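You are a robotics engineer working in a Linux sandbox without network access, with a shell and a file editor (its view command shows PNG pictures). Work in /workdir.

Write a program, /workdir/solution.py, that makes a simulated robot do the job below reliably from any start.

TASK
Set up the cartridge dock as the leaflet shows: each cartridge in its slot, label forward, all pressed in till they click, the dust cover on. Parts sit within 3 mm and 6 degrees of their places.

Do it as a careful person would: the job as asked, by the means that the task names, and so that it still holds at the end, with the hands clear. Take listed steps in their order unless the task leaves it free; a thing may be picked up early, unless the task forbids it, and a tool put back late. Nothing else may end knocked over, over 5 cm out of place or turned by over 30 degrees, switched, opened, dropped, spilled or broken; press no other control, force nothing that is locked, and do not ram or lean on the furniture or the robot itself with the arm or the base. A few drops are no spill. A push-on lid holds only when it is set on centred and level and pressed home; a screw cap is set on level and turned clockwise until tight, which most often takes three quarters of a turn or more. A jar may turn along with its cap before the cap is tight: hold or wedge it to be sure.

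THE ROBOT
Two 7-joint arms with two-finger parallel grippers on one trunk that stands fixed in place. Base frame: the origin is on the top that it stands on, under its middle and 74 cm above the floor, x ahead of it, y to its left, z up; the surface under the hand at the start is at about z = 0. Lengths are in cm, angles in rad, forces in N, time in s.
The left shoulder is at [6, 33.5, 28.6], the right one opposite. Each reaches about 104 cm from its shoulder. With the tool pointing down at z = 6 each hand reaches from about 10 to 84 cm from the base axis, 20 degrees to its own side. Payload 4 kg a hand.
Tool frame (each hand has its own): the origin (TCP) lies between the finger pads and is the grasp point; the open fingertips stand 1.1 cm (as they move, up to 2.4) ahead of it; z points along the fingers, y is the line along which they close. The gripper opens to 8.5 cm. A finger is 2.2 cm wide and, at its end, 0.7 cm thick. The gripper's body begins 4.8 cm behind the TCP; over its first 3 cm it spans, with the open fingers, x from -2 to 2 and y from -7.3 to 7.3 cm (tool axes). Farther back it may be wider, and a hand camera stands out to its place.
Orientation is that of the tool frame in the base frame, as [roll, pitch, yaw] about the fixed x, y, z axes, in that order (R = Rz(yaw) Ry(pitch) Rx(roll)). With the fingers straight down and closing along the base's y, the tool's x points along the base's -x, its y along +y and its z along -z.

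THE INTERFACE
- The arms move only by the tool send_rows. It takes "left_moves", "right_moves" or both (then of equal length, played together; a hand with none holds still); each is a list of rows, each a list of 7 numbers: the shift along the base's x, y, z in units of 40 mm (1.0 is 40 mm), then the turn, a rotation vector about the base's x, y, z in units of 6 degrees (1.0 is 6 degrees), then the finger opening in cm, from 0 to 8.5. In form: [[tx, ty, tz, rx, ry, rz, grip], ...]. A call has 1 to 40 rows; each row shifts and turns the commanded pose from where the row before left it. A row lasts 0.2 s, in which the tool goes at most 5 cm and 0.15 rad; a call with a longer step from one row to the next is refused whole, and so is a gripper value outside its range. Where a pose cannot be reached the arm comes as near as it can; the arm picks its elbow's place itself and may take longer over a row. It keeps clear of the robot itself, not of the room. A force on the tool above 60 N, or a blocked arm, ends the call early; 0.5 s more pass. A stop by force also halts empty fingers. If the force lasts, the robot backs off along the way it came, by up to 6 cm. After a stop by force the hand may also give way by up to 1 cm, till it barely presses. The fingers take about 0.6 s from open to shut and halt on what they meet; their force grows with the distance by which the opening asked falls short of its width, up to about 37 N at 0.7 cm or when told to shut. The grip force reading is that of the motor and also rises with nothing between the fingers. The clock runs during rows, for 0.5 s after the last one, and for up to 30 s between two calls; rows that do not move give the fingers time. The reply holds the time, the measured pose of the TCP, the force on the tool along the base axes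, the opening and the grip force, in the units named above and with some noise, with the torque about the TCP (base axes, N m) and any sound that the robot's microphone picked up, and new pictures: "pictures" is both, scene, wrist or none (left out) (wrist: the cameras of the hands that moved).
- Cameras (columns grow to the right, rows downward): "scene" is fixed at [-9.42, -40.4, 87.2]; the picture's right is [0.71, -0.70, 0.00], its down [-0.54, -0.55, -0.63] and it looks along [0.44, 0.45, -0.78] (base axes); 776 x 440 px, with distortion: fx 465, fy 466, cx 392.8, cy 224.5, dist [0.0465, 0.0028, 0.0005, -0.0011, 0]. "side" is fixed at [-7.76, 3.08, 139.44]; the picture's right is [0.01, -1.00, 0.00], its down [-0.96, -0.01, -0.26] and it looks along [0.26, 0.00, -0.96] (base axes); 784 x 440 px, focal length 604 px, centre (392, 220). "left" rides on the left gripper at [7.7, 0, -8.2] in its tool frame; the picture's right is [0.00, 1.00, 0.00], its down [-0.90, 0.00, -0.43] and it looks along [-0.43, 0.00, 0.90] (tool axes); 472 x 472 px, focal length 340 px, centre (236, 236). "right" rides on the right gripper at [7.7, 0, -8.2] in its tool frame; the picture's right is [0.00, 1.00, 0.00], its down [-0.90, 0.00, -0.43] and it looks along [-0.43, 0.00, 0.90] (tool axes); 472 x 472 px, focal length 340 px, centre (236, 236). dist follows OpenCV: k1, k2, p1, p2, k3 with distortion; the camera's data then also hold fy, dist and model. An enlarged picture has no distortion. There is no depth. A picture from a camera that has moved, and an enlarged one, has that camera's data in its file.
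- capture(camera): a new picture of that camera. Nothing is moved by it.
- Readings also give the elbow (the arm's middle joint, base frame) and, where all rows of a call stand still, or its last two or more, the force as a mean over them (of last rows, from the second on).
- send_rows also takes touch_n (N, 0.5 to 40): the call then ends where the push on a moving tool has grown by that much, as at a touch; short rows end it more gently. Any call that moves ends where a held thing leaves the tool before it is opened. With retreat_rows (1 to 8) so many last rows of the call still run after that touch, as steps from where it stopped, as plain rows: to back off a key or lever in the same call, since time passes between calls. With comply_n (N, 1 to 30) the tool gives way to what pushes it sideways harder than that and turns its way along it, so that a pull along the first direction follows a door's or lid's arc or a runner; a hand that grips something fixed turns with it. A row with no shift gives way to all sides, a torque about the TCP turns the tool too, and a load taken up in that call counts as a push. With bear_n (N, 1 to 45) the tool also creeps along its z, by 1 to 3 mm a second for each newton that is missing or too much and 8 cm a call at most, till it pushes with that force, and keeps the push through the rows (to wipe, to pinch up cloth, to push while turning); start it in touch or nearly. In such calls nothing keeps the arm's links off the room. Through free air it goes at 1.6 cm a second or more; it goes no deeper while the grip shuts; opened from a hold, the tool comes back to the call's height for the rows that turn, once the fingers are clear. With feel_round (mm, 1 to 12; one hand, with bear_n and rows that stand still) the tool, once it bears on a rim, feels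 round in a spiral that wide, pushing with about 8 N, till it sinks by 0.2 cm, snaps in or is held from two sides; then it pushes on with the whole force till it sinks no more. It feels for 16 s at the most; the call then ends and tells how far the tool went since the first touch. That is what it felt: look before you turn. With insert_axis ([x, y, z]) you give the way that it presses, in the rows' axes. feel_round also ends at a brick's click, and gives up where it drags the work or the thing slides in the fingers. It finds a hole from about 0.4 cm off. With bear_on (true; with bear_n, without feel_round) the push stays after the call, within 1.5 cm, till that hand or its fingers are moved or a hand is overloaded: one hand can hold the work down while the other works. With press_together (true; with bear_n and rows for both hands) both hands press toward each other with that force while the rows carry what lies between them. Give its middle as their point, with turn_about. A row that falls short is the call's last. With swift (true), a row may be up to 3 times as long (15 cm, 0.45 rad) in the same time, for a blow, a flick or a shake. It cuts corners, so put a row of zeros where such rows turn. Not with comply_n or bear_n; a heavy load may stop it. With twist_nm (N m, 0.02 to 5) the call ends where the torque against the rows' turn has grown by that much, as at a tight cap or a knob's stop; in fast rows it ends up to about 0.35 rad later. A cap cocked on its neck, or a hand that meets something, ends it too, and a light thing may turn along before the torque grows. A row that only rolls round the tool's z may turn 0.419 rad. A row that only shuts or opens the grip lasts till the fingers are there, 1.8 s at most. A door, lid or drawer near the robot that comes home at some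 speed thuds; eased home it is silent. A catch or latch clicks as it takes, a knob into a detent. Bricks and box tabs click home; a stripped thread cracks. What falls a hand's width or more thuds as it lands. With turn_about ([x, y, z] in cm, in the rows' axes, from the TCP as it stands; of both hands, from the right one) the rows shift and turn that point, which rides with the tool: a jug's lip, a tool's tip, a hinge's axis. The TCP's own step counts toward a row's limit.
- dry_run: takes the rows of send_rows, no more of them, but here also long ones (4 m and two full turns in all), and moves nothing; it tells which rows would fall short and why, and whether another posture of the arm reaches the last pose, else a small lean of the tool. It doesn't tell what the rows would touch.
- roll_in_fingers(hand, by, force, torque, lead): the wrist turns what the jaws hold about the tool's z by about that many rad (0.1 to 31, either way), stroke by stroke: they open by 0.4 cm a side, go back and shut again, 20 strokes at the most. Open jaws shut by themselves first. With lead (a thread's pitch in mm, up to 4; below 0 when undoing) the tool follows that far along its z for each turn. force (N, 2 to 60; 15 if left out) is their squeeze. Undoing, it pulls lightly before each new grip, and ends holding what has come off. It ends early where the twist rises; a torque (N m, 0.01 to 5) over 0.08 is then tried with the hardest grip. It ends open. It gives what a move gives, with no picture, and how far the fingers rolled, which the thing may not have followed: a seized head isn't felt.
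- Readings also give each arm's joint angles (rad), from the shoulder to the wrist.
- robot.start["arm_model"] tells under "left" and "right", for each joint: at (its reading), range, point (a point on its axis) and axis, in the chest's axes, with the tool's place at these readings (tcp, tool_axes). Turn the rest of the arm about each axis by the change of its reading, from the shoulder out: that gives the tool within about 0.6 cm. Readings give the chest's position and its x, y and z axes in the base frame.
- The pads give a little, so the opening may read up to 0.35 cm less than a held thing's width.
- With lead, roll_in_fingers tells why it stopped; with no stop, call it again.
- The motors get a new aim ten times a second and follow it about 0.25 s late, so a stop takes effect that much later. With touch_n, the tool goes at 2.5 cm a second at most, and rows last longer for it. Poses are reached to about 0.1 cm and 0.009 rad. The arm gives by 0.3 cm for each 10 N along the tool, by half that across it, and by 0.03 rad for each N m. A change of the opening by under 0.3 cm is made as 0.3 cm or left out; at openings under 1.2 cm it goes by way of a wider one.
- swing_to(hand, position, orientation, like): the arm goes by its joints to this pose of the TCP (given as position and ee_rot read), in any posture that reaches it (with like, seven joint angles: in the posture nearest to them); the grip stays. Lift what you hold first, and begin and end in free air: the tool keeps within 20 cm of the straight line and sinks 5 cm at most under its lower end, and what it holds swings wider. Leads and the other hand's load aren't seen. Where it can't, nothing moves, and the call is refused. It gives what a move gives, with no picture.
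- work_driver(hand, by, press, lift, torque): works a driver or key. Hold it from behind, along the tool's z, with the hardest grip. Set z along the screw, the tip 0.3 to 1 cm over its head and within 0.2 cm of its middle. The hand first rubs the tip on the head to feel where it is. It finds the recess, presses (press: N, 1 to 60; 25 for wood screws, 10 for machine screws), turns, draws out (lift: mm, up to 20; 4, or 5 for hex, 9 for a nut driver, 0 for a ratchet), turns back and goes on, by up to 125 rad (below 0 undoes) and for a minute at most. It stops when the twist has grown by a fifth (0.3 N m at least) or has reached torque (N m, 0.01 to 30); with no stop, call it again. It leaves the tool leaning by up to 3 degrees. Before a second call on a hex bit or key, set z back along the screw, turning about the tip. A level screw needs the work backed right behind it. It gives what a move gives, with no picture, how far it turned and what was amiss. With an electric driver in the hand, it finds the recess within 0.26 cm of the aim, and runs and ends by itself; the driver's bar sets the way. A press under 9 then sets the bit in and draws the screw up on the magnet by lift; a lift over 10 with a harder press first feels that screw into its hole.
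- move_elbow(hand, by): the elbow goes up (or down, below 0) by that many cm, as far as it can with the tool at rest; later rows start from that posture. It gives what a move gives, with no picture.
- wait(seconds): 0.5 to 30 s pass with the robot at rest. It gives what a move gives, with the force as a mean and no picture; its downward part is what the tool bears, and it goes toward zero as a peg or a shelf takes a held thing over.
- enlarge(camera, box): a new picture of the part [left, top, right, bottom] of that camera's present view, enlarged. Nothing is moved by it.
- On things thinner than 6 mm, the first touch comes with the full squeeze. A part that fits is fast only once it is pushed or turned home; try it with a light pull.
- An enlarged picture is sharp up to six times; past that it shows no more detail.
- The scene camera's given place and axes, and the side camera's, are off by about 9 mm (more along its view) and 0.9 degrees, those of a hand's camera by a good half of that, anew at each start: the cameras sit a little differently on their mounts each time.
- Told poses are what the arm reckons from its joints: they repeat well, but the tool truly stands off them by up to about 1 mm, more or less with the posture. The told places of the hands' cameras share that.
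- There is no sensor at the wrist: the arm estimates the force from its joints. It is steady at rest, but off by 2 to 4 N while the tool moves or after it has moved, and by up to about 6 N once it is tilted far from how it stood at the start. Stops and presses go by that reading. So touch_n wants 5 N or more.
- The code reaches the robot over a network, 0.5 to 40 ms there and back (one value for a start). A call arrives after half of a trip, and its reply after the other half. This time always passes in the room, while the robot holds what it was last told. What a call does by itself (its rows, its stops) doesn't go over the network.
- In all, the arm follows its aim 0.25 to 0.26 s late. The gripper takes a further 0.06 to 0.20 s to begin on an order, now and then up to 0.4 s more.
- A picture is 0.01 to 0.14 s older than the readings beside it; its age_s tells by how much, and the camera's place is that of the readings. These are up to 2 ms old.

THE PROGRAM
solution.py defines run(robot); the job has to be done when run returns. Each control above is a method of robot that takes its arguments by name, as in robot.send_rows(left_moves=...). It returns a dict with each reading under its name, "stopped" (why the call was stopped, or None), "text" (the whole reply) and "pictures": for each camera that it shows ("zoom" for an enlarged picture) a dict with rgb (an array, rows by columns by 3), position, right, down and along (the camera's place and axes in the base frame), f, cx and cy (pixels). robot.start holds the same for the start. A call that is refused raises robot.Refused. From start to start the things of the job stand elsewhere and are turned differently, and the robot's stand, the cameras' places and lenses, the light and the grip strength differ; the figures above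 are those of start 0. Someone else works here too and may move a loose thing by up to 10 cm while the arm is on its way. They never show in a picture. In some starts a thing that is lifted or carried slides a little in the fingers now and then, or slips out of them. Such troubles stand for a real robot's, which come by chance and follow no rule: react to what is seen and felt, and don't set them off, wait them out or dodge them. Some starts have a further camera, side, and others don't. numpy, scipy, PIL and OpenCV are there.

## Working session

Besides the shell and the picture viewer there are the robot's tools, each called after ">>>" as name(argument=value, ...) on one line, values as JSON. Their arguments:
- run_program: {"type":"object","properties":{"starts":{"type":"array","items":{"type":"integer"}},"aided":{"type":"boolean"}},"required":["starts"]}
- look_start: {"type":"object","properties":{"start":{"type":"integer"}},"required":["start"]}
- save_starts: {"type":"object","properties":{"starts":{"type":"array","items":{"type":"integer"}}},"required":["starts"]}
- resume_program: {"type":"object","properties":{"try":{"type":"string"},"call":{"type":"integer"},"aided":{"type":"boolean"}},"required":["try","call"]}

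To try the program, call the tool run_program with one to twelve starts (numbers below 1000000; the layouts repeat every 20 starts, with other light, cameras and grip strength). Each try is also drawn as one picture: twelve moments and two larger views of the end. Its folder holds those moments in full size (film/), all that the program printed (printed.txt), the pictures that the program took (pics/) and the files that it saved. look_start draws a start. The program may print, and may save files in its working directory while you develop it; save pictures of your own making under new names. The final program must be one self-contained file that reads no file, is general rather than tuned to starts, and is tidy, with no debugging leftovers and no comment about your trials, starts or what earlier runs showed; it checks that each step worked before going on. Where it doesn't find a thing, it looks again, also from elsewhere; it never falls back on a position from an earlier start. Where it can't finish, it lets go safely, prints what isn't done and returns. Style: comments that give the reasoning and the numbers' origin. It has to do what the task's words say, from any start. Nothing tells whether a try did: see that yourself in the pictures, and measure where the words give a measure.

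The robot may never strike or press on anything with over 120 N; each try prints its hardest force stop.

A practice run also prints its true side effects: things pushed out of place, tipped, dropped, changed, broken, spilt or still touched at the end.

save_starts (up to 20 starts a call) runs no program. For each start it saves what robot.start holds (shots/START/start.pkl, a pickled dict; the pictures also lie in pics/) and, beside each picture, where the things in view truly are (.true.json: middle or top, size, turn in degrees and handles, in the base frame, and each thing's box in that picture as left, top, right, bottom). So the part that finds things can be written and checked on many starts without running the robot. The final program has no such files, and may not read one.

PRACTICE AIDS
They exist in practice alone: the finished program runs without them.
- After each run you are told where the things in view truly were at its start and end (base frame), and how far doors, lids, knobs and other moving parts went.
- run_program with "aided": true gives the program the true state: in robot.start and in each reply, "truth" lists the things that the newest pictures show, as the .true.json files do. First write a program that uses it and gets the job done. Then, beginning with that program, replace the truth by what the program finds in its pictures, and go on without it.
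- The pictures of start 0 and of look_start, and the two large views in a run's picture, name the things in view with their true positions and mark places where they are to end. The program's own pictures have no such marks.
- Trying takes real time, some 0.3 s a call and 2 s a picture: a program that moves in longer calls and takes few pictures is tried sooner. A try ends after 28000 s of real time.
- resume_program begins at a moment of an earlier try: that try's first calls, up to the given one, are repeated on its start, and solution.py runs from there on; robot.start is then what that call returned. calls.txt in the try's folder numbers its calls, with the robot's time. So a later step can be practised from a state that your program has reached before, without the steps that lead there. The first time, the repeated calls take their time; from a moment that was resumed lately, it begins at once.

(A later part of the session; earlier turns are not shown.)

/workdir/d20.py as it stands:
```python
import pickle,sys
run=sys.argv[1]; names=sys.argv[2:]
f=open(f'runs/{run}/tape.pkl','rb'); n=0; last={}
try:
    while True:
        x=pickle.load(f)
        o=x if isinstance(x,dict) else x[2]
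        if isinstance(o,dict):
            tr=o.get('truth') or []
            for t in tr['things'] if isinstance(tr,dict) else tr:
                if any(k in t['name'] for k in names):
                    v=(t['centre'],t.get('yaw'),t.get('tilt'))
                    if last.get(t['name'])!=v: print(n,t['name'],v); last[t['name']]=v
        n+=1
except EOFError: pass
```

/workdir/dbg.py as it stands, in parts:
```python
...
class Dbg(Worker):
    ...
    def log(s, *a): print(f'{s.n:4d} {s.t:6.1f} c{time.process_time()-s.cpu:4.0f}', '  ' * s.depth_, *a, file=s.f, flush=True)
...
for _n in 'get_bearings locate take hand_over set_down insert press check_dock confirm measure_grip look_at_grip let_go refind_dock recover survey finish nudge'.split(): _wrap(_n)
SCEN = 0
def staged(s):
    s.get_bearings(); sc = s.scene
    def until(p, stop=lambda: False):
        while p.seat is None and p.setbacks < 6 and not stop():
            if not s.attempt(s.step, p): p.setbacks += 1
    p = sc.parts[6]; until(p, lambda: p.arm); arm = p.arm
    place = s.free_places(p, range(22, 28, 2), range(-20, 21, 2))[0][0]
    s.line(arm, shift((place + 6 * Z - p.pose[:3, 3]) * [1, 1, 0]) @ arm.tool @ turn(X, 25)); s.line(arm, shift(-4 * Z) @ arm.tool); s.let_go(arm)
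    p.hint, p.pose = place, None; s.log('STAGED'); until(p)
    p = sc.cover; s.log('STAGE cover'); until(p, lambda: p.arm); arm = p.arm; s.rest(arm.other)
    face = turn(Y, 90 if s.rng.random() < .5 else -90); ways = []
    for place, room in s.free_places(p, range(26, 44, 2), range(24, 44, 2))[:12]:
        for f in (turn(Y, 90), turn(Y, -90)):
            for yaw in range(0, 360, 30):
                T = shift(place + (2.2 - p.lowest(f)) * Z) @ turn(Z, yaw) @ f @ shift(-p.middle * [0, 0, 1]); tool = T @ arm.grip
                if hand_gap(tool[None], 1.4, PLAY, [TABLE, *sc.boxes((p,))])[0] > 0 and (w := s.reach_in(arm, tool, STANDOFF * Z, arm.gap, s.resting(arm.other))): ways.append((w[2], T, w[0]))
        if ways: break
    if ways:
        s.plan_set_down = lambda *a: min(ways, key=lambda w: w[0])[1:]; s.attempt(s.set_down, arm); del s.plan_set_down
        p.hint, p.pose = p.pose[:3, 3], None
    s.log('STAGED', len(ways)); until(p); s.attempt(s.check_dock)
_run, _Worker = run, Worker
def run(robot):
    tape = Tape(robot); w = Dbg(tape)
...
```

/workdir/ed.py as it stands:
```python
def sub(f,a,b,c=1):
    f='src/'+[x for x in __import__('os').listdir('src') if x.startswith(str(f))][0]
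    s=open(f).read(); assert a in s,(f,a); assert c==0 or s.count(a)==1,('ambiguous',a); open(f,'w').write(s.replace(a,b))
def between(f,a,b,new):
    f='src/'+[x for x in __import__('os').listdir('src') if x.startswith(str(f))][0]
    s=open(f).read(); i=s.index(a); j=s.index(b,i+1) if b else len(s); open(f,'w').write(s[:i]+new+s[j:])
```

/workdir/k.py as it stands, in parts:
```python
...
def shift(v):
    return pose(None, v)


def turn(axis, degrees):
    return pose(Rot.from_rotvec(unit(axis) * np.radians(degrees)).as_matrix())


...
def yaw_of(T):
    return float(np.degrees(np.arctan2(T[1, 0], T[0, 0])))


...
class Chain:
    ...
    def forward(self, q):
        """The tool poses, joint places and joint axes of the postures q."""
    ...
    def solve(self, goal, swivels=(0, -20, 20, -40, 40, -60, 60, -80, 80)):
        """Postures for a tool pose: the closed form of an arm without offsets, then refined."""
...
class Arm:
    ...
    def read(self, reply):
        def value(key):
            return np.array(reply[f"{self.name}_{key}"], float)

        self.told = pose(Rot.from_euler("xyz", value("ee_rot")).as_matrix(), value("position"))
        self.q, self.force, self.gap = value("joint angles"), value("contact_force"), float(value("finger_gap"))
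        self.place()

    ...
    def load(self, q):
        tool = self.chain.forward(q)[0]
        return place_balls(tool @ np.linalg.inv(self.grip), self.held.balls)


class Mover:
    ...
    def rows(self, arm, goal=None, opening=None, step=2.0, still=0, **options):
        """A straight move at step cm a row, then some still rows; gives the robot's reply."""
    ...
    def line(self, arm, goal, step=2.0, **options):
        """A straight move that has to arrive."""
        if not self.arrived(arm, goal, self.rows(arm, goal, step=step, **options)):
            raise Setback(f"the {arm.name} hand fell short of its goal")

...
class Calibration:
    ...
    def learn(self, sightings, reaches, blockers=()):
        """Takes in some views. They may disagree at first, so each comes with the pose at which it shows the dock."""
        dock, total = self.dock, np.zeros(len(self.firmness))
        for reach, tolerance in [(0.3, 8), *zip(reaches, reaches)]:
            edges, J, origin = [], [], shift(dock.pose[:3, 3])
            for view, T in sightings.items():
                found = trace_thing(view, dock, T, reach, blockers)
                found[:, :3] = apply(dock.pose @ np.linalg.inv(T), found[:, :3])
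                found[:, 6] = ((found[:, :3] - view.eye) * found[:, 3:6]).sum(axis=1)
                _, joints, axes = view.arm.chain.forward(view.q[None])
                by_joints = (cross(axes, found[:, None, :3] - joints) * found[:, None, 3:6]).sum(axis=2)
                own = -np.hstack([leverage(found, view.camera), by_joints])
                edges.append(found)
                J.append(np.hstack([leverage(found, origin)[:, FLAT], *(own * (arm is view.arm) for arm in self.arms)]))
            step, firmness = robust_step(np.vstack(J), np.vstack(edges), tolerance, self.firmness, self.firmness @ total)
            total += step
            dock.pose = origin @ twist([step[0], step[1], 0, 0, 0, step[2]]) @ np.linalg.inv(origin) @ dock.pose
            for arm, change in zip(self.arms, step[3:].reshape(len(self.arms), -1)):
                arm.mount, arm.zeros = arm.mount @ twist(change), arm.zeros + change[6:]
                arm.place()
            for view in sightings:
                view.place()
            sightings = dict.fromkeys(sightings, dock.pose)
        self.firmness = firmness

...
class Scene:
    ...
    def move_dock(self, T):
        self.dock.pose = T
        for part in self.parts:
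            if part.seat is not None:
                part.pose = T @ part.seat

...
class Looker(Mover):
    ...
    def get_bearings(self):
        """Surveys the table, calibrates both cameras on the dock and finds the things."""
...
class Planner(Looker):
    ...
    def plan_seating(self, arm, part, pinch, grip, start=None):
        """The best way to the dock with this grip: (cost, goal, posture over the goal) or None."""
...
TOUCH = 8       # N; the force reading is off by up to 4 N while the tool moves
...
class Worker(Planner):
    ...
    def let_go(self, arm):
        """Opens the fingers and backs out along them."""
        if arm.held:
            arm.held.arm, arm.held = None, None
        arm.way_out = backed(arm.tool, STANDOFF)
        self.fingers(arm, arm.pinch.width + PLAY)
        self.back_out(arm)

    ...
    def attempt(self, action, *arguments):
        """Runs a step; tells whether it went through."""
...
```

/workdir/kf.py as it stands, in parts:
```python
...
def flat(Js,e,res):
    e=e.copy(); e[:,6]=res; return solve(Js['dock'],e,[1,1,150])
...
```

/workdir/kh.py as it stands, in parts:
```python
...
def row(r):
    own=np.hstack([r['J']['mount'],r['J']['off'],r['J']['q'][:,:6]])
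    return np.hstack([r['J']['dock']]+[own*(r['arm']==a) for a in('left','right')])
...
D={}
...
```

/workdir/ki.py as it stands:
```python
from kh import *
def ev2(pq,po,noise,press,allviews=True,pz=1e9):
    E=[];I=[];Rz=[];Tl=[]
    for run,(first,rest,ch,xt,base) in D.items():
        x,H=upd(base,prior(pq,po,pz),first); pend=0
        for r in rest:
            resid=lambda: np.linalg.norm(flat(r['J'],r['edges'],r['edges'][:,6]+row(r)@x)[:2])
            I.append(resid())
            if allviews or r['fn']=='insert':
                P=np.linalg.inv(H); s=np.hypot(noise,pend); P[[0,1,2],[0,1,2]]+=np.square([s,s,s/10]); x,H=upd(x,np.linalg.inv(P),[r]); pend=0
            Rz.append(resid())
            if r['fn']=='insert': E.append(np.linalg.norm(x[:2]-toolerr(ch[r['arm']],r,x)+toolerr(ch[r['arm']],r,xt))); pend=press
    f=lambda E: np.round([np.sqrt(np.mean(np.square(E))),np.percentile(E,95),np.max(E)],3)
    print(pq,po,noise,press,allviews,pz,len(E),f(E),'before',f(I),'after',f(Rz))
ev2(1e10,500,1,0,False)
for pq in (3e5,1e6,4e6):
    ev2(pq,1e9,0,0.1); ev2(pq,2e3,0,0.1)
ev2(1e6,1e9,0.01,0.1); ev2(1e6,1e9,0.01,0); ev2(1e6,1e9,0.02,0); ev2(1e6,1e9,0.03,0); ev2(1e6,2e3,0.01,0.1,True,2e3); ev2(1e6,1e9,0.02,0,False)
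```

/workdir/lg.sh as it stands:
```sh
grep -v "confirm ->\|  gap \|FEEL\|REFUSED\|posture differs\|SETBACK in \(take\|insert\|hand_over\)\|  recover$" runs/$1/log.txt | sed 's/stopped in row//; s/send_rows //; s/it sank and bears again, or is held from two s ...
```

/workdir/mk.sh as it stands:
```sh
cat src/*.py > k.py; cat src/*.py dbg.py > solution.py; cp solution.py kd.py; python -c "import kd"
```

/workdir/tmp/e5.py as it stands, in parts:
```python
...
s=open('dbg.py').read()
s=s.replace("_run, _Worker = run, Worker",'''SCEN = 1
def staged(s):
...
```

>>> run_program(starts=[80,44,83,84,85,86,87,88,96,98], aided=true)

```text
start 80: the program ran to its end; ended at 954 s after 566 calls; force stops 0; side effects: none; picture: runs/023_start80/film.png
truly, at the start (base frame, cm): dust cover middle [39.8, 39.5, 4.3], turned -153.0 degrees; purple design cartridge middle [23.7, 35.4, 1.7], turned 174.0 degrees; yellow design cartridge middle [34.9, -14.0, 1.7], turned -32.0 degrees; green design cartridge middle [28.4, 23.4, 1.7], turned 159.0 degrees; red design cartridge middle [25.2, -20.5, 1.7], turned 2.0 degrees; blue design cartridge middle [12.3, 18.7, 0.8], turned 128.0 degrees; orange design cartridge middle [17.3, -1.6, 1.7], turned 158.0 degrees; link stick middle [22.0, 8.0, 3.2], turned -90.0 degrees; selector knob middle [20.1, -30.5, 0.9], turned -14.0 degrees; cartridge dock middle [36.0, 8.0, 3.2], turned -90.0 degrees; blue project board middle [32.5, 8.0, 1.0], turned -90.0 degrees; dock leaflet middle [60.1, 8.3, 13.3], turned -90.0 degrees
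truly, at the end (base frame, cm): dust cover middle [35.9, 10.5, 7.7], turned -90.0 degrees; purple design cartridge middle [38.3, 15.8, 5.7], turned -90.0 degrees; yellow design cartridge middle [38.3, 10.4, 5.7], turned -90.0 degrees; green design cartridge middle [38.3, 5.0, 5.7], turned -90.0 degrees; red design cartridge middle [33.7, 15.8, 5.7], turned -90.0 degrees; blue design cartridge middle [33.7, 10.4, 5.7], turned -90.0 degrees; orange design cartridge middle [33.7, 5.0, 5.7], turned -90.0 degrees; link stick middle [39.0, -1.4, 5.2], turned -90.0 degrees; selector knob middle [33.2, -1.4, 5.3], turned -6.0 degrees
undone [] setbacks [0, 0, 0, 0, 0, 0, 0, 0, 0] time 954 cpu 70

start 44: the program ran to its end; ended at 1298 s after 781 calls; force stops 0; side effects: none; picture: runs/023_start44/film.png
truly, at the start (base frame, cm): dust cover middle [41.0, 20.5, 4.3], turned -90.0 degrees; purple design cartridge middle [23.3, 24.3, 1.7], turned 105.0 degrees; yellow design cartridge middle [34.5, -31.1, 1.7], turned -76.0 degrees; green design cartridge middle [30.2, 24.4, 1.7], turned 165.0 degrees; red design cartridge middle [18.0, -23.3, 1.7], turned 150.0 degrees; blue design cartridge middle [21.6, 19.1, 3.7], turned -172.0 degrees; orange design cartridge middle [18.5, -3.1, 1.7], turned -179.0 degrees; link stick middle [22.0, -2.0, 3.2], turned -90.0 degrees; selector knob middle [17.5, -33.3, 1.8], turned 83.0 degrees; dock leaflet middle [59.9, 2.5, 13.3], turned -89.0 degrees; cartridge dock middle [36.0, -2.0, 3.2], turned -90.0 degrees; blue project board middle [32.5, -2.0, 1.0], turned -90.0 degrees
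truly, at the end (base frame, cm): dust cover middle [35.8, 0.4, 7.7], turned -90.0 degrees; purple design cartridge middle [38.1, 5.8, 5.7], turned -89.0 degrees; yellow design cartridge middle [38.2, 0.4, 5.7], turned -89.0 degrees; green design cartridge middle [38.2, -5.0, 5.7], turned -89.0 degrees; red design cartridge middle [33.5, 5.8, 5.7], turned -90.0 degrees; blue design cartridge middle [33.5, 0.3, 5.7], turned -89.0 degrees; orange design cartridge middle [33.6, -5.1, 5.7], turned -89.0 degrees; link stick middle [39.0, -11.4, 5.2], turned -90.0 degrees; selector knob middle [33.2, -11.5, 5.3], turned 74.0 degrees
undone [] setbacks [0, 0, 0, 0, 3, 0, 0, 0, 0] time 1298 cpu 105

start 83: the program ran to its end; ended at 1051 s after 645 calls; force stops 0; side effects: none; picture: runs/023_start83/film.png
truly, at the start (base frame, cm): dust cover middle [47.2, 38.6, 4.0], turned 158.0 degrees; purple design cartridge middle [14.0, 19.3, 1.2], turned -45.0 degrees; yellow design cartridge middle [30.8, -20.9, 1.7], turned -142.0 degrees; green design cartridge middle [30.8, 34.5, 1.7], turned -51.0 degrees; red design cartridge middle [15.1, 0.4, 1.4], turned -100.0 degrees; blue design cartridge middle [26.9, 23.9, 1.7], turned -111.0 degrees; orange design cartridge middle [17.1, 11.7, 1.7], turned -13.0 degrees; link stick middle [22.0, 8.0, 3.2], turned -90.0 degrees; selector knob middle [20.5, -29.9, 0.9], turned 102.0 degrees; dock leaflet middle [59.9, 7.8, 13.3], turned -89.0 degrees; cartridge dock middle [36.0, 8.0, 3.2], turned -90.0 degrees; blue project board middle [32.5, 8.0, 1.0], turned -90.0 degrees
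truly, at the end (base frame, cm): dust cover middle [35.8, 10.4, 7.7], turned 89.0 degrees; purple design cartridge middle [38.2, 15.8, 5.7], turned -91.0 degrees; yellow design cartridge middle [38.2, 10.4, 5.7], turned -91.0 degrees; green design cartridge middle [38.1, 5.1, 5.7], turned -90.0 degrees; red design cartridge middle [33.6, 15.9, 5.7], turned -91.0 degrees; blue design cartridge middle [33.6, 10.5, 5.7], turned -91.0 degrees; orange design cartridge middle [33.5, 5.1, 5.7], turned -91.0 degrees; link stick middle [38.7, -1.4, 5.2], turned -90.0 degrees; selector knob middle [32.9, -1.3, 5.3], turned 111.0 degrees
undone [] setbacks [0, 0, 0, 0, 1, 1, 0, 0, 0] time 1051 cpu 75

start 84: the program ran to its end; ended at 1001 s after 576 calls; force stops 0; side effects: none; picture: runs/023_start84/film.png
truly, at the start (base frame, cm): dust cover middle [41.0, 20.5, 4.3], turned -90.0 degrees; purple design cartridge middle [23.3, 24.3, 1.7], turned 105.0 degrees; yellow design cartridge middle [34.5, -31.1, 1.7], turned -76.0 degrees; green design cartridge middle [30.2, 24.4, 1.7], turned 165.0 degrees; red design cartridge middle [18.0, -23.3, 1.7], turned 150.0 degrees; blue design cartridge middle [21.6, 19.1, 3.7], turned -172.0 degrees; orange design cartridge middle [18.5, -3.1, 1.7], turned -179.0 degrees; link stick middle [22.0, -2.0, 3.2], turned -90.0 degrees; selector knob middle [17.5, -33.3, 1.8], turned 83.0 degrees; dock leaflet middle [59.9, 2.5, 13.3], turned -89.0 degrees; cartridge dock middle [36.0, -2.0, 3.2], turned -90.0 degrees; blue project board middle [32.5, -2.0, 1.0], turned -90.0 degrees
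truly, at the end (base frame, cm): dust cover middle [36.0, 0.4, 7.7], turned -91.0 degrees; purple design cartridge middle [38.3, 5.8, 5.7], turned -90.0 degrees; yellow design cartridge middle [38.3, 0.4, 5.7], turned -90.0 degrees; green design cartridge middle [38.3, -5.0, 5.7], turned -90.0 degrees; red design cartridge middle [33.7, 5.8, 5.7], turned -90.0 degrees; blue design cartridge middle [33.7, 0.4, 5.7], turned -90.0 degrees; orange design cartridge middle [33.7, -5.0, 5.7], turned -91.0 degrees; link stick middle [39.0, -11.4, 5.2], turned -90.0 degrees; selector knob middle [33.2, -11.4, 5.3], turned 74.0 degrees
undone [] setbacks [0, 0, 0, 0, 0, 0, 0, 0, 0] time 1001 cpu 73

start 85: the program ran to its end; ended at 1017 s after 605 calls; force stops 0; side effects: none; picture: runs/023_start85/film.png
truly, at the start (base frame, cm): dust cover middle [41.0, 30.5, 4.3], turned -90.0 degrees; purple design cartridge middle [26.2, 16.7, 1.7], turned 166.0 degrees; yellow design cartridge middle [27.5, -2.1, 1.7], turned 0.0 degrees; green design cartridge middle [31.4, 37.3, 1.7], turned 129.0 degrees; red design cartridge middle [18.4, 20.8, 1.7], turned -81.0 degrees; blue design cartridge middle [23.7, 30.0, 1.7], turned -91.0 degrees; orange design cartridge middle [12.8, 7.8, 0.8], turned 86.0 degrees; link stick middle [22.0, 8.0, 3.2], turned -90.0 degrees; selector knob middle [11.7, -21.2, 0.9], turned 52.0 degrees; dock leaflet middle [60.1, 6.9, 13.3], turned -91.0 degrees; cartridge dock middle [36.0, 8.0, 3.2], turned -90.0 degrees; blue project board middle [32.5, 8.0, 1.0], turned -90.0 degrees
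truly, at the end (base frame, cm): dust cover middle [36.0, 10.3, 7.7], turned -90.0 degrees; purple design cartridge middle [38.3, 15.8, 5.7], turned -91.0 degrees; yellow design cartridge middle [38.3, 10.5, 5.8], turned -91.0 degrees; green design cartridge middle [38.3, 5.0, 5.7], turned -90.0 degrees; red design cartridge middle [33.7, 15.8, 5.7], turned -90.0 degrees; blue design cartridge middle [33.7, 10.4, 5.7], turned -90.0 degrees; orange design cartridge middle [33.7, 5.0, 5.7], turned -90.0 degrees; link stick middle [39.0, -1.4, 5.2], turned -90.0 degrees; selector knob middle [33.2, -1.4, 5.3], turned 103.0 degrees
undone [] setbacks [0, 1, 0, 0, 0, 0, 0, 0, 0] time 1016 cpu 78

start 86: the program ran to its end; ended at 927 s after 546 calls; force stops 0; side effects: none; picture: runs/023_start86/film.png
truly, at the start (base frame, cm): dust cover middle [34.3, 39.2, 4.3], turned -9.0 degrees; purple design cartridge middle [15.9, 18.4, 1.6], turned -122.0 degrees; yellow design cartridge middle [38.9, -14.0, 1.7], turned -75.0 degrees; green design cartridge middle [26.9, 24.3, 1.7], turned 39.0 degrees; red design cartridge middle [25.3, 18.7, 3.7], turned -95.0 degrees; blue design cartridge middle [27.0, 8.4, 1.7], turned 83.0 degrees; orange design cartridge middle [25.2, -24.5, 1.7], turned 161.0 degrees; link stick middle [22.0, 8.0, 3.2], turned -90.0 degrees; selector knob middle [10.7, -19.2, 0.9], turned 16.0 degrees; dock leaflet middle [59.5, 8.0, 13.3], turned -90.0 degrees; cartridge dock middle [36.0, 8.0, 3.2], turned -90.0 degrees; blue project board middle [32.5, 8.0, 1.0], turned -90.0 degrees
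truly, at the end (base frame, cm): dust cover middle [36.1, 10.3, 7.7], turned -90.0 degrees; purple design cartridge middle [38.3, 15.8, 5.7], turned -90.0 degrees; yellow design cartridge middle [38.3, 10.4, 5.7], turned -90.0 degrees; green design cartridge middle [38.3, 5.0, 5.7], turned -90.0 degrees; red design cartridge middle [33.7, 15.8, 5.7], turned -90.0 degrees; blue design cartridge middle [33.7, 10.4, 5.7], turned -90.0 degrees; orange design cartridge middle [33.7, 5.0, 5.7], turned -90.0 degrees; link stick middle [39.0, -1.4, 5.2], turned -90.0 degrees; selector knob middle [33.2, -1.4, 5.3], turned 18.0 degrees
undone [] setbacks [0, 0, 0, 0, 0, 0, 0, 0, 0] time 926 cpu 65

start 87: the program ran to its end; ended at 938 s after 558 calls; force stops 0; side effects: none; picture: runs/023_start87/film.png
truly, at the start (base frame, cm): dust cover middle [43.0, 39.7, 4.3], turned 74.0 degrees; purple design cartridge middle [18.7, 31.0, 1.7], turned -94.0 degrees; yellow design cartridge middle [33.8, -16.6, 1.7], turned 39.0 degrees; green design cartridge middle [28.4, 31.8, 1.7], turned 93.0 degrees; red design cartridge middle [18.9, -16.3, 1.7], turned 110.0 degrees; blue design cartridge middle [14.8, 20.9, 1.3], turned 59.0 degrees; orange design cartridge middle [24.4, 22.4, 3.7], turned 38.0 degrees; link stick middle [22.0, 8.0, 3.2], turned -90.0 degrees; selector knob middle [16.8, -26.1, 1.4], turned 26.0 degrees; dock leaflet middle [59.5, 8.0, 13.3], turned -90.0 degrees; cartridge dock middle [36.0, 8.0, 3.2], turned -90.0 degrees; blue project board middle [32.5, 8.0, 1.0], turned -90.0 degrees
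truly, at the end (base frame, cm): dust cover middle [36.0, 10.4, 7.7], turned 90.0 degrees; purple design cartridge middle [38.3, 15.8, 5.7], turned -90.0 degrees; yellow design cartridge middle [38.3, 10.4, 5.7], turned -90.0 degrees; green design cartridge middle [38.3, 5.1, 5.8], turned -91.0 degrees; red design cartridge middle [33.7, 15.8, 5.7], turned -90.0 degrees; blue design cartridge middle [33.7, 10.4, 5.7], turned -90.0 degrees; orange design cartridge middle [33.7, 5.0, 5.7], turned -90.0 degrees; link stick middle [39.0, -1.4, 5.2], turned -90.0 degrees; selector knob middle [33.2, -1.4, 5.3], turned 18.0 degrees
undone [] setbacks [0, 0, 0, 0, 0, 0, 0, 0, 0] time 938 cpu 76

start 88: the program ran to its end; ended at 945 s after 536 calls; force stops 0; side effects: none; picture: runs/023_start88/film.png
truly, at the start (base frame, cm): dust cover middle [40.0, 30.5, 4.3], turned -81.0 degrees; purple design cartridge middle [20.6, -10.1, 3.7], turned 150.0 degrees; yellow design cartridge middle [26.1, -19.5, 1.7], turned 173.0 degrees; green design cartridge middle [30.5, 23.0, 3.7], turned 0.0 degrees; red design cartridge middle [26.0, -2.5, 1.7], turned 176.0 degrees; blue design cartridge middle [20.3, 26.1, 1.7], turned 119.0 degrees; orange design cartridge middle [13.2, 0.9, 0.8], turned -175.0 degrees; link stick middle [22.0, 3.0, 3.2], turned -90.0 degrees; selector knob middle [21.8, -30.9, 1.4], turned 146.0 degrees; dock leaflet middle [59.5, 3.0, 13.3], turned -90.0 degrees; cartridge dock middle [36.0, 3.0, 3.2], turned -90.0 degrees; blue project board middle [32.5, 3.0, 1.0], turned -90.0 degrees
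truly, at the end (base frame, cm): dust cover middle [36.1, 5.4, 7.7], turned -88.0 degrees; purple design cartridge middle [38.3, 10.9, 5.7], turned -89.0 degrees; yellow design cartridge middle [38.4, 5.5, 5.7], turned -88.0 degrees; green design cartridge middle [38.5, 0.1, 5.7], turned -89.0 degrees; red design cartridge middle [33.7, 10.8, 5.7], turned -88.0 degrees; blue design cartridge middle [33.8, 5.4, 5.7], turned -89.0 degrees; orange design cartridge middle [33.9, 0.0, 5.7], turned -89.0 degrees; link stick middle [39.4, -6.3, 5.2], turned -88.0 degrees; selector knob middle [33.6, -6.5, 5.3], turned -168.0 degrees
undone [] setbacks [0, 0, 0, 0, 0, 0, 0, 0, 0] time 945 cpu 97

start 96: the program ran to its end; ended at 1039 s after 615 calls; force stops 0; side effects: none; picture: runs/023_start96/film.png
truly, at the start (base frame, cm): dust cover middle [41.4, 23.3, 4.3], turned -93.0 degrees; purple design cartridge middle [14.0, 16.5, 1.3], turned 149.0 degrees; yellow design cartridge middle [34.3, -31.3, 1.7], turned -126.0 degrees; green design cartridge middle [30.5, 28.1, 1.7], turned 105.0 degrees; red design cartridge middle [18.3, 13.3, 1.7], turned 3.0 degrees; blue design cartridge middle [15.3, 22.0, 1.5], turned -140.0 degrees; orange design cartridge middle [14.5, -21.7, 1.3], turned -65.0 degrees; link stick middle [22.0, -2.0, 3.2], turned -90.0 degrees; selector knob middle [21.6, -31.9, 1.8], turned -176.0 degrees; dock leaflet middle [59.5, -2.0, 13.3], turned -90.0 degrees; cartridge dock middle [36.0, -2.0, 3.2], turned -90.0 degrees; blue project board middle [32.5, -2.0, 1.0], turned -90.0 degrees
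truly, at the end (base frame, cm): dust cover middle [36.1, 0.4, 7.7], turned -90.0 degrees; purple design cartridge middle [38.3, 5.8, 5.7], turned -90.0 degrees; yellow design cartridge middle [38.3, 0.4, 5.7], turned -90.0 degrees; green design cartridge middle [38.3, -5.0, 5.7], turned -90.0 degrees; red design cartridge middle [33.7, 5.8, 5.7], turned -90.0 degrees; blue design cartridge middle [33.7, 0.4, 5.7], turned -90.0 degrees; orange design cartridge middle [33.7, -5.0, 5.7], turned -90.0 degrees; link stick middle [39.0, -11.4, 5.2], turned -90.0 degrees; selector knob middle [33.2, -11.4, 5.3], turned -165.0 degrees
undone [] setbacks [0, 0, 0, 0, 0, 0, 0, 0, 0] time 1039 cpu 82

start 98: the program ran to its end; ended at 961 s after 596 calls; force stops 0; side effects: none; picture: runs/023_start98/film.png
truly, at the start (base frame, cm): dust cover middle [41.0, 30.5, 4.3], turned -90.0 degrees; purple design cartridge middle [14.4, -7.2, 1.2], turned -73.0 degrees; yellow design cartridge middle [35.8, -18.6, 1.7], turned -93.0 degrees; green design cartridge middle [26.9, 32.5, 1.7], turned 23.0 degrees; red design cartridge middle [19.3, 3.5, 1.7], turned -81.0 degrees; blue design cartridge middle [19.3, 33.3, 1.7], turned 77.0 degrees; orange design cartridge middle [24.8, -5.9, 1.7], turned -99.0 degrees; link stick middle [22.0, 8.0, 3.2], turned -90.0 degrees; selector knob middle [17.1, -23.0, 1.8], turned 89.0 degrees; dock leaflet middle [59.7, 10.4, 13.3], turned -90.0 degrees; cartridge dock middle [36.0, 8.0, 3.2], turned -90.0 degrees; blue project board middle [32.5, 8.0, 1.0], turned -90.0 degrees
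truly, at the end (base frame, cm): dust cover middle [36.0, 10.3, 7.7], turned -90.0 degrees; purple design cartridge middle [38.3, 15.8, 5.7], turned -90.0 degrees; yellow design cartridge middle [38.3, 10.4, 5.7], turned -90.0 degrees; green design cartridge middle [38.3, 5.0, 5.7], turned -90.0 degrees; red design cartridge middle [33.7, 15.8, 5.7], turned -90.0 degrees; blue design cartridge middle [33.7, 10.5, 5.8], turned -90.0 degrees; orange design cartridge middle [33.7, 5.1, 5.8], turned -90.0 degrees; link stick middle [39.0, -1.4, 5.2], turned -90.0 degrees; selector knob middle [33.2, -1.4, 5.3], turned 65.0 degrees
undone [] setbacks [0, 0, 0, 0, 1, 0, 0, 0, 0] time 961 cpu 72
```

```bash
cd /workdir; for s in 44 83 85 88 98; do echo == $s; sh lg.sh 023_start$s 170 | grep -i "setback\|refind\|nudge\|set_down"; done; for s in 88 83 44; do echo == $s;  grep "proud\|FEEL\| dock err" runs/023_start$s/log.txt | cut -c1-5,20-130 | sed 's/  */ /g; s/the [a-z]* tool went since the first touch//'| tr '\n' '|' | sed 's/dock err/\n   dock err/g'; echo; python d20.py 023_start$s "cartridge dock" | tr '\n' ' ' | sed 's/cartridge dock//g'; done
```

```text
== 44
Setback: the blue slipped out of the right hand.
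Setback: the blue slipped out of the right hand.
Setback: the blue slipped out of the right hand.
== 83
Setback: the blue slipped out of the right hand.
Setback: the orange slipped out of the right hand.
== 85
 133  243.9 c  27      SETBACK in confirm the yellow is not where it was true [26.5, 0.7, 1.7] t90 err [0.98, -2.79, 0.0] t0.0 y-2.2
Setback: the yellow is not where it was.
== 88
== 98
 320  525.0 c  38      SETBACK in confirm the blue is not where it was true [24.6, 37.1, 1.7] t90 err [-5.2, -3.82, 0.0] t0.0 y-0.1
Setback: the blue is not where it was.
== 88
 50 
   dock err [-0.04, 0.0] yaw -0.1/-90.0 [[-2.4, 0.9, 0.7, -0.1, -0.0, 1.1, 0.1], [0.5, 0.1, -0.6, 0.8, 1.1, 1.3, -| 84 !! touch [-1.0, -0.0, -2.0] 1.6 proud 0.78| 85 !! touch heard: snap [-1.0, 0.0, 2.0] 1.6 proud 0.06| 87 
   dock err [-0.05, 0.06] yaw 0.0/-90.0| 154 !! touch [-1.0, 1.0, 2.0] 1.6 proud 0.60| 155 !! touch heard: snap [-1.0, 2.0, 2.0] 1.6 proud 0.03| 157 
   dock err [-0.04, 0.11] yaw 0.2/-90.0| 198 !! touch [-0.0, 1.0, -1.0] 1.6 proud 0.72| 199 !! None heard: snap [-5.0, -3.0, 24.0] 1.6 proud -0.00| 201 
   dock err [-0.09, 0.11] yaw 0.5/-90.0| 260 !! touch [-0.0, 1.0, 0.0] 4.2 proud 0.47| 261 !! touch heard: snap [0.0, 2.0, 1.0] 4.2 proud -0.02| 263 
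   dock err [-0.09, 0.12] yaw 0.4/-90.0| 326 !! touch [-2.0, -1.0, 3.0] 1.6 proud 1.40| 327 !! sank heard: snap [-1.0, -1.0, 1.0] 1.6 proud 0.02| 327 FEEL [': [-0.02, 0.21, -1.39]']| 329 
   dock err [-0.08, -0.06] yaw 0.4/-90.0| 395 !! touch [1.0, -0.0, -2.0] 1.6 proud 0.91| 396 !! touch heard: snap [0.0, 1.0, -0.0] 1.6 proud 0.15| 398 
   dock err [-0.1, 0.1] yaw 0.4/-90.0| 429 !! touch [1.0, 1.0, 3.0] 0.88 proud 1.32| 430 !! sank heard: snap [0.0, 2.0, 3.0] 0.88 proud -0.07| 430 FEEL [': [0.08, 0.12, -1.4]']| 432 
   dock err [-0.09, 0.11] yaw 0.5/-90.0| 467 !! touch [0.0, 1.0, 4.0] 2.75 proud 0.98| 468 !! sank heard: snap [-1.0, 1.0, 3.0] 2.72 proud 0.01| 468 FEEL [': [-0.03, -0.06, -0.97]']| 470 
   dock err [-0.07, 0.07] yaw 0.5/-90.0| 521 !! touch [-1.0, 1.0, 1.0] 1.39 proud 0.51| 522 FEEL [': [0.12, -0.03, -0.35]']| 523 !! touch [0.0, 2.0, 3.0] 1.39 proud 0.08| 525 
   dock err [-0.26, 0.1] yaw 0.4/-89.0| 536 
   dock err [-0.08, 0.06] yaw 1.5/-89.0 [-3.7, 1.4, 0.9, -0.4, 0.3, -0.0, 0.2] [1.4, 1.1, 0.2, -0.7, 0.8, 0.3, -0.|
0  ([36.0, 3.0, 3.2], -90.0, 0) 522  ([36.2, 3.0, 3.2], -89.0, 0) == 83
 49 
   dock err [-0.04, 0.02] yaw 0.2/-90.0 [[-2.0, -0.2, -0.5, 1.7, -0.3, -2.0, 0.0], [0.8, 0.2, -0.6, 0.6, 0.4, -0.3| 112 !! touch [-3.0, -1.0, 5.0] 4.2 proud 0.88| 113 !! touch heard: snap [-3.0, -1.0, 5.0] 4.2 proud -0.09| 115 
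   dock err [-0.07, -0.01] yaw 0.1/-90.0| 171 !! touch [-1.0, -1.0, 4.0] 1.6 proud 0.93| 172 !! touch heard: snap [-2.0, -0.0, 3.0] 1.6 proud -0.05| 174 
   dock err [-0.05, 0.01] yaw 0.3/-90.0| 235 !! touch [-0.0, 1.0, -0.0] 1.6 proud 0.74| 236 !! touch heard: snap [0.0, -1.0, 0.0] 1.6 proud 0.05| 238 
   dock err [-0.0, 0.03] yaw 0.3/-90.0| 297 !! touch [-0.0, 2.0, 3.0] 1.6 proud 0.95| 298 !! None heard: snap [-1.0, -7.0, 23.0] 1.6 proud 0.02| 300 
   dock err [-0.06, 0.04] yaw 0.3/-90.0| 398 !! touch [-2.0, 1.0, 4.0] 1.6 proud 1.02| 399 !! sank heard: snap [-1.0, -2.0, 5.0] 1.6 proud 0.06| 399 FEEL [': [0.01, -0.05, -0.91]']| 401 
   dock err [-0.03, 0.05] yaw 0.2/-90.0| 501 !! touch [-2.0, -2.0, -0.0] 1.6 proud 0.75| 502 !! touch heard: snap [2.0, -2.0, 2.0] 1.6 proud 0.06| 504 
   dock err [-0.03, 0.06] yaw 0.3/-90.0| 537 !! touch [0.0, 1.0, -0.0] 0.88 proud 0.53| 538 !! touch heard: snap [-1.0, 0.0, 1.0] 0.88 proud -0.00| 540 
   dock err [-0.03, 0.06] yaw 0.3/-90.0| 576 !! touch [0.0, -1.0, 1.0] 2.76 proud 1.00| 577 !! sank heard: snap [-0.0, -1.0, 3.0] 2.76 proud 0.06| 577 FEEL [': [-0.31, 0.17, -0.13]']| 579 
   dock err [0.18, 0.06] yaw 0.3/-91.0| 629 !! touch [-1.0, -1.0, 3.0] 1.4 proud 0.04| 630 !! touch [-1.0, -0.0, 2.0] 1.4 proud 0.04| 632 
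   dock err [0.04, 0.08] yaw -0.5/-91.0| 643 
   dock err [0.04, 0.12] yaw -0.5/-91.0 [-4.2, 0.1, -1.1, 1.5, -1.3, -2.2, -0.1] [2.3, 0.2, 1.0, 0.0, 0.2, -0.2, -|
0  ([36.0, 8.0, 3.2], -90.0, 0) 579  ([35.8, 8.0, 3.2], -91.0, 0) == 44
 48 
   dock err [0.01, 0.04] yaw 0.2/-90.0 [[-0.4, 0.8, 2.0, 1.0, 2.7, 0.1, -0.0], [2.7, 0.7, 0.3, -0.1, -1.1, -0.3, -| 114 !! touch [-0.0, -0.0, 1.0] 1.6 proud 1.24| 115 !! sank heard: snap [-1.0, -0.0, 2.0] 1.6 proud -0.02| 115 FEEL [': [0.14, 0.0, -1.25]']| 117 
   dock err [-0.05, 0.05] yaw 0.2/-90.0| 180 !! touch [-2.0, -3.0, -2.0] 1.6 proud 0.82| 181 !! touch heard: snap [-4.0, -3.0, 2.0] 1.6 proud 0.09| 183 
   dock err [-0.01, 0.03] yaw 0.1/-90.0| 251 !! touch [1.0, 1.0, 0.0] 1.6 proud 0.50| 252 !! touch heard: snap [1.0, -0.0, 2.0] 1.6 proud -0.03| 254 
   dock err [0.01, 0.01] yaw 0.1/-90.0| 316 !! touch [-0.0, -2.0, 3.0] 1.6 proud 0.81| 317 !! None heard: snap [-5.0, -9.0, 25.0] 1.6 proud -0.11| 319 
   dock err [-0.01, 0.03] yaw 0.1/-90.0| 570 !! touch [2.0, -1.0, 0.0] 1.6 proud 0.52| 571 !! touch heard: snap [0.0, 1.0, 1.0] 1.6 proud -0.03| 573 
   dock err [0.0, 0.03] yaw 0.2/-90.0| 631 !! touch [2.0, -2.0, -2.0] 1.6 proud 0.79| 632 !! None heard: snap [-2.0, 4.0, 22.0] 1.6 proud 0.04| 634 
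   dock err [-0.0, 0.06] yaw 0.2/-90.0| 668 !! touch [1.0, -1.0, 1.0] 0.88 proud 0.45| 669 !! touch heard: snap [-0.0, -1.0, 2.0] 0.88 proud -0.01| 671 
   dock err [-0.04, 0.03] yaw 0.1/-90.0| 707 !! touch [0.0, -1.0, 2.0] 2.72 proud 0.94| 708 !! sank heard: snap [-0.0, -1.0, -0.0] 2.72 proud -0.03| 708 FEEL [': [0.07, 0.05, -0.12]']| 710 
   dock err [-0.04, 0.04] yaw 0.2/-90.0| 761 !! touch [0.0, -0.0, -0.0] 1.4 proud 0.47| 762 FEEL [': [-0.23, 0.05, -0.39]']| 763 !! touch [3.0, -2.0, 0.0] 1.44 proud 0.01| 765 
   dock err [0.09, 0.02] yaw 0.1/-89.0|
0  ([36.0, -2.0, 3.2], -90.0, 0) 765  ([35.9, -2.0, 3.2], -89.0, 0) 
```

```bash
cd /workdir; export OMP_NUM_THREADS=1 OPENBLAS_NUM_THREADS=1; ls runs/*/edges.pkl | wc -l; sed -i 's/^def ev2/def ev2_/; /^ev2(/d; /^for pq/d; /^    ev2(/d' ki.py; cat > kj.py <<'E'
from kh import *
def terr(ch,r,x,cal):
    x=x[3:18] if r['arm']=='left' else x[18:]
    T=ch.forward(np.array([r['q']+np.append(x[9:],0),r['q']]))[0]; return np.append((T[0]-T[1])[:2,3]+x[6:8],np.radians(S.yaw_of(T[0]@np.linalg.inv(T[1]))))
def upd2(x0,info,R,scale):
    J=np.vstack([row(r) for r in R]); e=np.vstack([r['edges'] for r in R]); d,s,f=e[:,6:].T; d=d+J@x0; x=np.zeros(len(x0))
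    for tol in (1,.5,.2,.1,.05,.03):
        w=scale*f/s**2/(1+((d+J@x)/np.maximum(1.5*s,tol))**2)**2; H=J.T@(J*w[:,None])+info
        x=-np.linalg.solve(H,J.T@(w*d))
    return x0+x,H
def ev3(scale,sq,so,press,old=False,sm=(.35,.006),sz=1e-5):
    E=[];Yw=[];I=[];Rz=[];A=[]
    for run,(first,rest,ch,xt,base) in D.items():
        cal=pickle.load(open(f'runs/{run}/edges.pkl','rb'))['cal'] if run not in CAL else CAL[run]; CAL[run]=cal; b=base.copy()
        for i,a in((3,'left'),(18,'right')):
            M=np.linalg.inv(cal[a][0]); b[i:i+3]=M[:3,3]; b[i+3:i+6]=Rot.from_matrix(M[:3,:3]).as_rotvec()
        H=np.diag(np.array([2,2,.1]+([sm[0]]*3+[sm[1]]*3+[so,so,sz]+[sq]*6)*2)**-2.)
        x,H=upd2(b,H,first,scale); pend=0
        for r in rest:
            fl=lambda: flat(r['J'],r['edges'],r['edges'][:,6]+row(r)@x)
            I.append(np.linalg.norm(fl()[:2]))
            if old: dock=x[:3]+fl()
            else:
                P=np.linalg.inv(H); P[[0,1,2],[0,1,2]]+=np.square([pend,pend,pend/10]); x,H=upd2(x,np.linalg.inv(P),[r],scale); pend=0; dock=x[:3]
            Rz.append(np.linalg.norm(fl()[:2]))
            if r['fn']=='insert':
                e=dock-terr(ch[r['arm']],r,x,cal)+terr(ch[r['arm']],r,xt,cal); E.append(np.linalg.norm(e[:2])); Yw.append(abs(np.degrees(e[2]))); A.append(np.linalg.norm(dock[:2])); pend=press
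    f=lambda E: np.round([np.sqrt(np.mean(np.square(E))),np.percentile(E,95),np.max(E)],3)
    print(scale,sq,so,sz,press,'old' if old else '','ins',f(E),'yaw',f(Yw),'abs',f(A)[[0,2]],'before',f(I)[[0,2]],'after',f(Rz)[[0,2]],flush=True)
CAL={}
if __name__=='__main__':
    ev3(1,1e-6,.045,0,True)
    for scale in (1,.1,.03,.01,.003): ev3(scale,.001,1e-5,.1)
    for scale in (.1,.03,.01): ev3(scale,.001,.03,.1)
    for scale in (.1,.03,.01): ev3(scale,.001,.03,.1,sz=.05)
E
python kj.py
```

```text
32
1 1e-06 0.045 1e-05 0 old ins [0.048 0.086 0.177] yaw [0.166 0.302 0.607] abs [0.081 0.302] before [0.11  0.615] after [0.11  0.615]
1 0.001 1e-05 1e-05 0.1  ins [0.027 0.051 0.081] yaw [0.111 0.211 0.335] abs [0.081 0.168] before [0.06  0.319] after [0.036 0.32 ]
0.1 0.001 1e-05 1e-05 0.1  ins [0.025 0.048 0.066] yaw [0.103 0.191 0.308] abs [0.071 0.153] before [0.056 0.339] after [0.037 0.31 ]
0.03 0.001 1e-05 1e-05 0.1  ins [0.025 0.045 0.066] yaw [0.102 0.183 0.312] abs [0.066 0.152] before [0.057 0.334] after [0.039 0.295]
0.01 0.001 1e-05 1e-05 0.1  ins [0.028 0.047 0.12 ] yaw [0.111 0.222 0.321] abs [0.064 0.161] before [0.064 0.321] after [0.048 0.284]
0.003 0.001 1e-05 1e-05 0.1  ins [0.047 0.101 0.17 ] yaw [0.149 0.274 0.559] abs [0.066 0.161] before [0.1  0.46] after [0.089 0.454]
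0.1 0.001 0.03 1e-05 0.1  ins [0.023 0.041 0.06 ] yaw [0.1   0.188 0.336] abs [0.063 0.128] before [0.055 0.367] after [0.036 0.307]
0.03 0.001 0.03 1e-05 0.1  ins [0.023 0.041 0.061] yaw [0.102 0.191 0.329] abs [0.062 0.147] before [0.055 0.353] after [0.038 0.292]
0.01 0.001 0.03 1e-05 0.1  ins [0.026 0.045 0.11 ] yaw [0.111 0.215 0.315] abs [0.062 0.158] before [0.062 0.334] after [0.047 0.28 ]
0.1 0.001 0.03 0.05 0.1  ins [0.02  0.035 0.055] yaw [0.097 0.185 0.331] abs [0.062 0.124] before [0.045 0.317] after [0.028 0.318]
0.03 0.001 0.03 0.05 0.1  ins [0.021 0.037 0.058] yaw [0.1   0.188 0.323] abs [0.062 0.145] before [0.048 0.303] after [0.032 0.304]
0.01 0.001 0.03 0.05 0.1  ins [0.025 0.044 0.105] yaw [0.11  0.212 0.308] abs [0.062 0.157] before [0.058 0.312] after [0.042 0.285]
```

```bash
cd /workdir; grep -B7 "slipped" runs/023_start44/log.txt runs/023_start83/log.txt | grep -v "confirm ->" | sed 's/runs.023_//; s/.log.txt//' | cut -c1-170
```

```text
start44- 319  533.1 c  36  locate blue cartridge
start44- 330  548.7 c  37  locate -> true [21.6, 19.1, 3.7] t0 err [-0.06, -0.01, -0.04] t0.9 y-0.4
start44- 331  553.5 c  38  take right blue cartridge w1.6 play1.2 tilt1 area1.00
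start44- 342  567.7 c  38     gap 1.6 force [ 0.3 -1.5  0.8]
start44- 344  570.5 c  38  insert right
start44: 344  570.5 c  38    SETBACK in insert the blue cartridge slipped out of the right hand none
start44:Setback: the blue cartridge slipped out of the right hand.
--
start44- 345  573.3 c  38  locate blue cartridge
start44- 366  600.7 c  41  locate -> true [25.4, 24.8, 1.7] t90 err [-0.12, 0.03, -0.07] t-0.4 y0.7
start44- 367  605.6 c  42  take right blue cartridge w4.2 play1.2 tilt2 area0.45
start44- 378  620.9 c  43     gap 4.2 force [ 1.2 -1.1  0.5]
start44- 380  623.7 c  43  hand_over right
start44: 380  623.7 c  43    SETBACK in hand_over the blue cartridge slipped out of the right hand none
start44:Setback: the blue cartridge slipped out of the right hand.
start44- 380  623.7 c  43  recover
start44- 381  627.3 c  43  locate blue cartridge
start44- 420  677.9 c  48  locate -> true [23.2, 25.0, 1.7] t90 err [-0.07, -0.07, 0.09] t-1.6 y-0.2
start44- 421  684.7 c  49  take right blue cartridge w4.2 play1.2 tilt2 area0.79
start44- 432  699.7 c  49     gap 4.2 force [-0.6 -2.1  0.7]
start44:Setback: the blue cartridge slipped out of the right hand.
--
start83- 300  500.6 c  33  locate blue cartridge
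start83- 311  518.7 c  35  locate -> true [26.9, 23.9, 1.7] t90 err [-0.11, 0.01, 0.04] t1.3 y0.2
start83- 312  524.9 c  35  take right blue cartridge w4.2 play1.2 tilt1 area0.68
start83- 324  541.4 c  36     gap 4.2 force [0.2 1.1 0.4]
start83- 326  544.2 c  36  hand_over right
start83: 331  554.1 c  36    SETBACK in hand_over the blue cartridge slipped out of the right hand none
start83:Setback: the blue cartridge slipped out of the right hand.
--
start83- 401  661.3 c  41  dock err [-0.03, 0.05] yaw 0.2/-90.0
start83- 401  661.3 c  41  locate orange cartridge
start83- 412  676.3 c  43  locate -> true [17.1, 11.7, 1.7] t90 err [-0.05, -0.07, 0.01] t-0.5 y0.4
start83- 413  681.8 c  43  take right orange cartridge w4.2 play1.2 tilt1 area0.63
start83- 424  698.1 c  43     gap 4.2 force [ 1.5  1.1 -0.3]
start83:Setback: the orange cartridge slipped out of the right hand.
```

```bash
cd /workdir; cat > tmp/e3.py <<'E'
from ed import *
sub(55,'''                _, joints, axes = view.arm''','''                found[:, 8] /= 20       # the points along an edge share most of their error
                _, joints, axes = view.arm''')
s=open('dbg.py').read()
i=s.index('def staged(s):'); j=s.index('_run, _Worker')
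s=s[:i]+'''def staged(s):
    s.get_bearings(); sc = s.scene
    def until(p, stop=lambda: False):
        while p.seat is None and p.setbacks < 8 and not stop():
            if not s.attempt(s.step, p): p.setbacks += 1
    p = sc.parts[int(s.rng.choice([0, 4, 6, 7]))]; until(p, lambda: p.arm and s.plan_seating(p.arm, p, p.arm.pinch, p.arm.grip))
    def shallow(arm, goal, again=False):
        s.rows(arm, shift(((sc.dock.pose @ goal - arm.held.pose)[2, 3] + 0.85) * Z) @ arm.tool, step=0.2, touch_n=TOUCH)
        arm.held.seat = goal; s.let_go(arm); sc.move_dock(sc.dock.pose); s.log('STAGED shallow')
    s.press = shallow; until(p); del s.press
    for _ in range(4):
        if s.attempt(s.check_dock): break
        until(p)
    p = sc.cover
    def askew(arm, goal, again=False):
        off = [(0.45, 0, 0), (-0.4, 0.3, 0), (0, 0.5, 0), (0.3, -0.5, 0)][s.rng.integers(4)]
        s.line(arm, shift(off) @ arm.tool @ turn(Z, s.rng.uniform(-2, 2))); s.rows(arm, shift(-1.2 * Z) @ arm.tool, step=0.2, touch_n=TOUCH)
        arm.held.seat = goal; s.let_go(arm); sc.move_dock(sc.dock.pose); s.log('STAGED askew', off)
    s.press = askew; until(p); del s.press
    for _ in range(4):
        if s.attempt(s.check_dock): break
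        until(p)
'''+s[j:]
open('dbg.py','w').write(s.replace('SCEN = 0','SCEN = 1'))
E
PYTHONPATH=. python tmp/e3.py; sh mk.sh; for f in runs/023*/log.txt; do grep " 1\.\(4\|39\|41\|44\) proud" $f | sed 's/.*proud//' | tr '\n' ' '; echo -n "; "; done
```

```text
 0.47  0.01 ;  0.56  0.03  0.02 ;  0.04  0.04 ;  0.50  0.03 ;  0.18  0.16 ;  0.01  0.00 ;  0.00  0.00 ;  0.51  0.08 ;  0.46  -0.13  -0.12 ;  0.67  0.06  0.06 ; 
```

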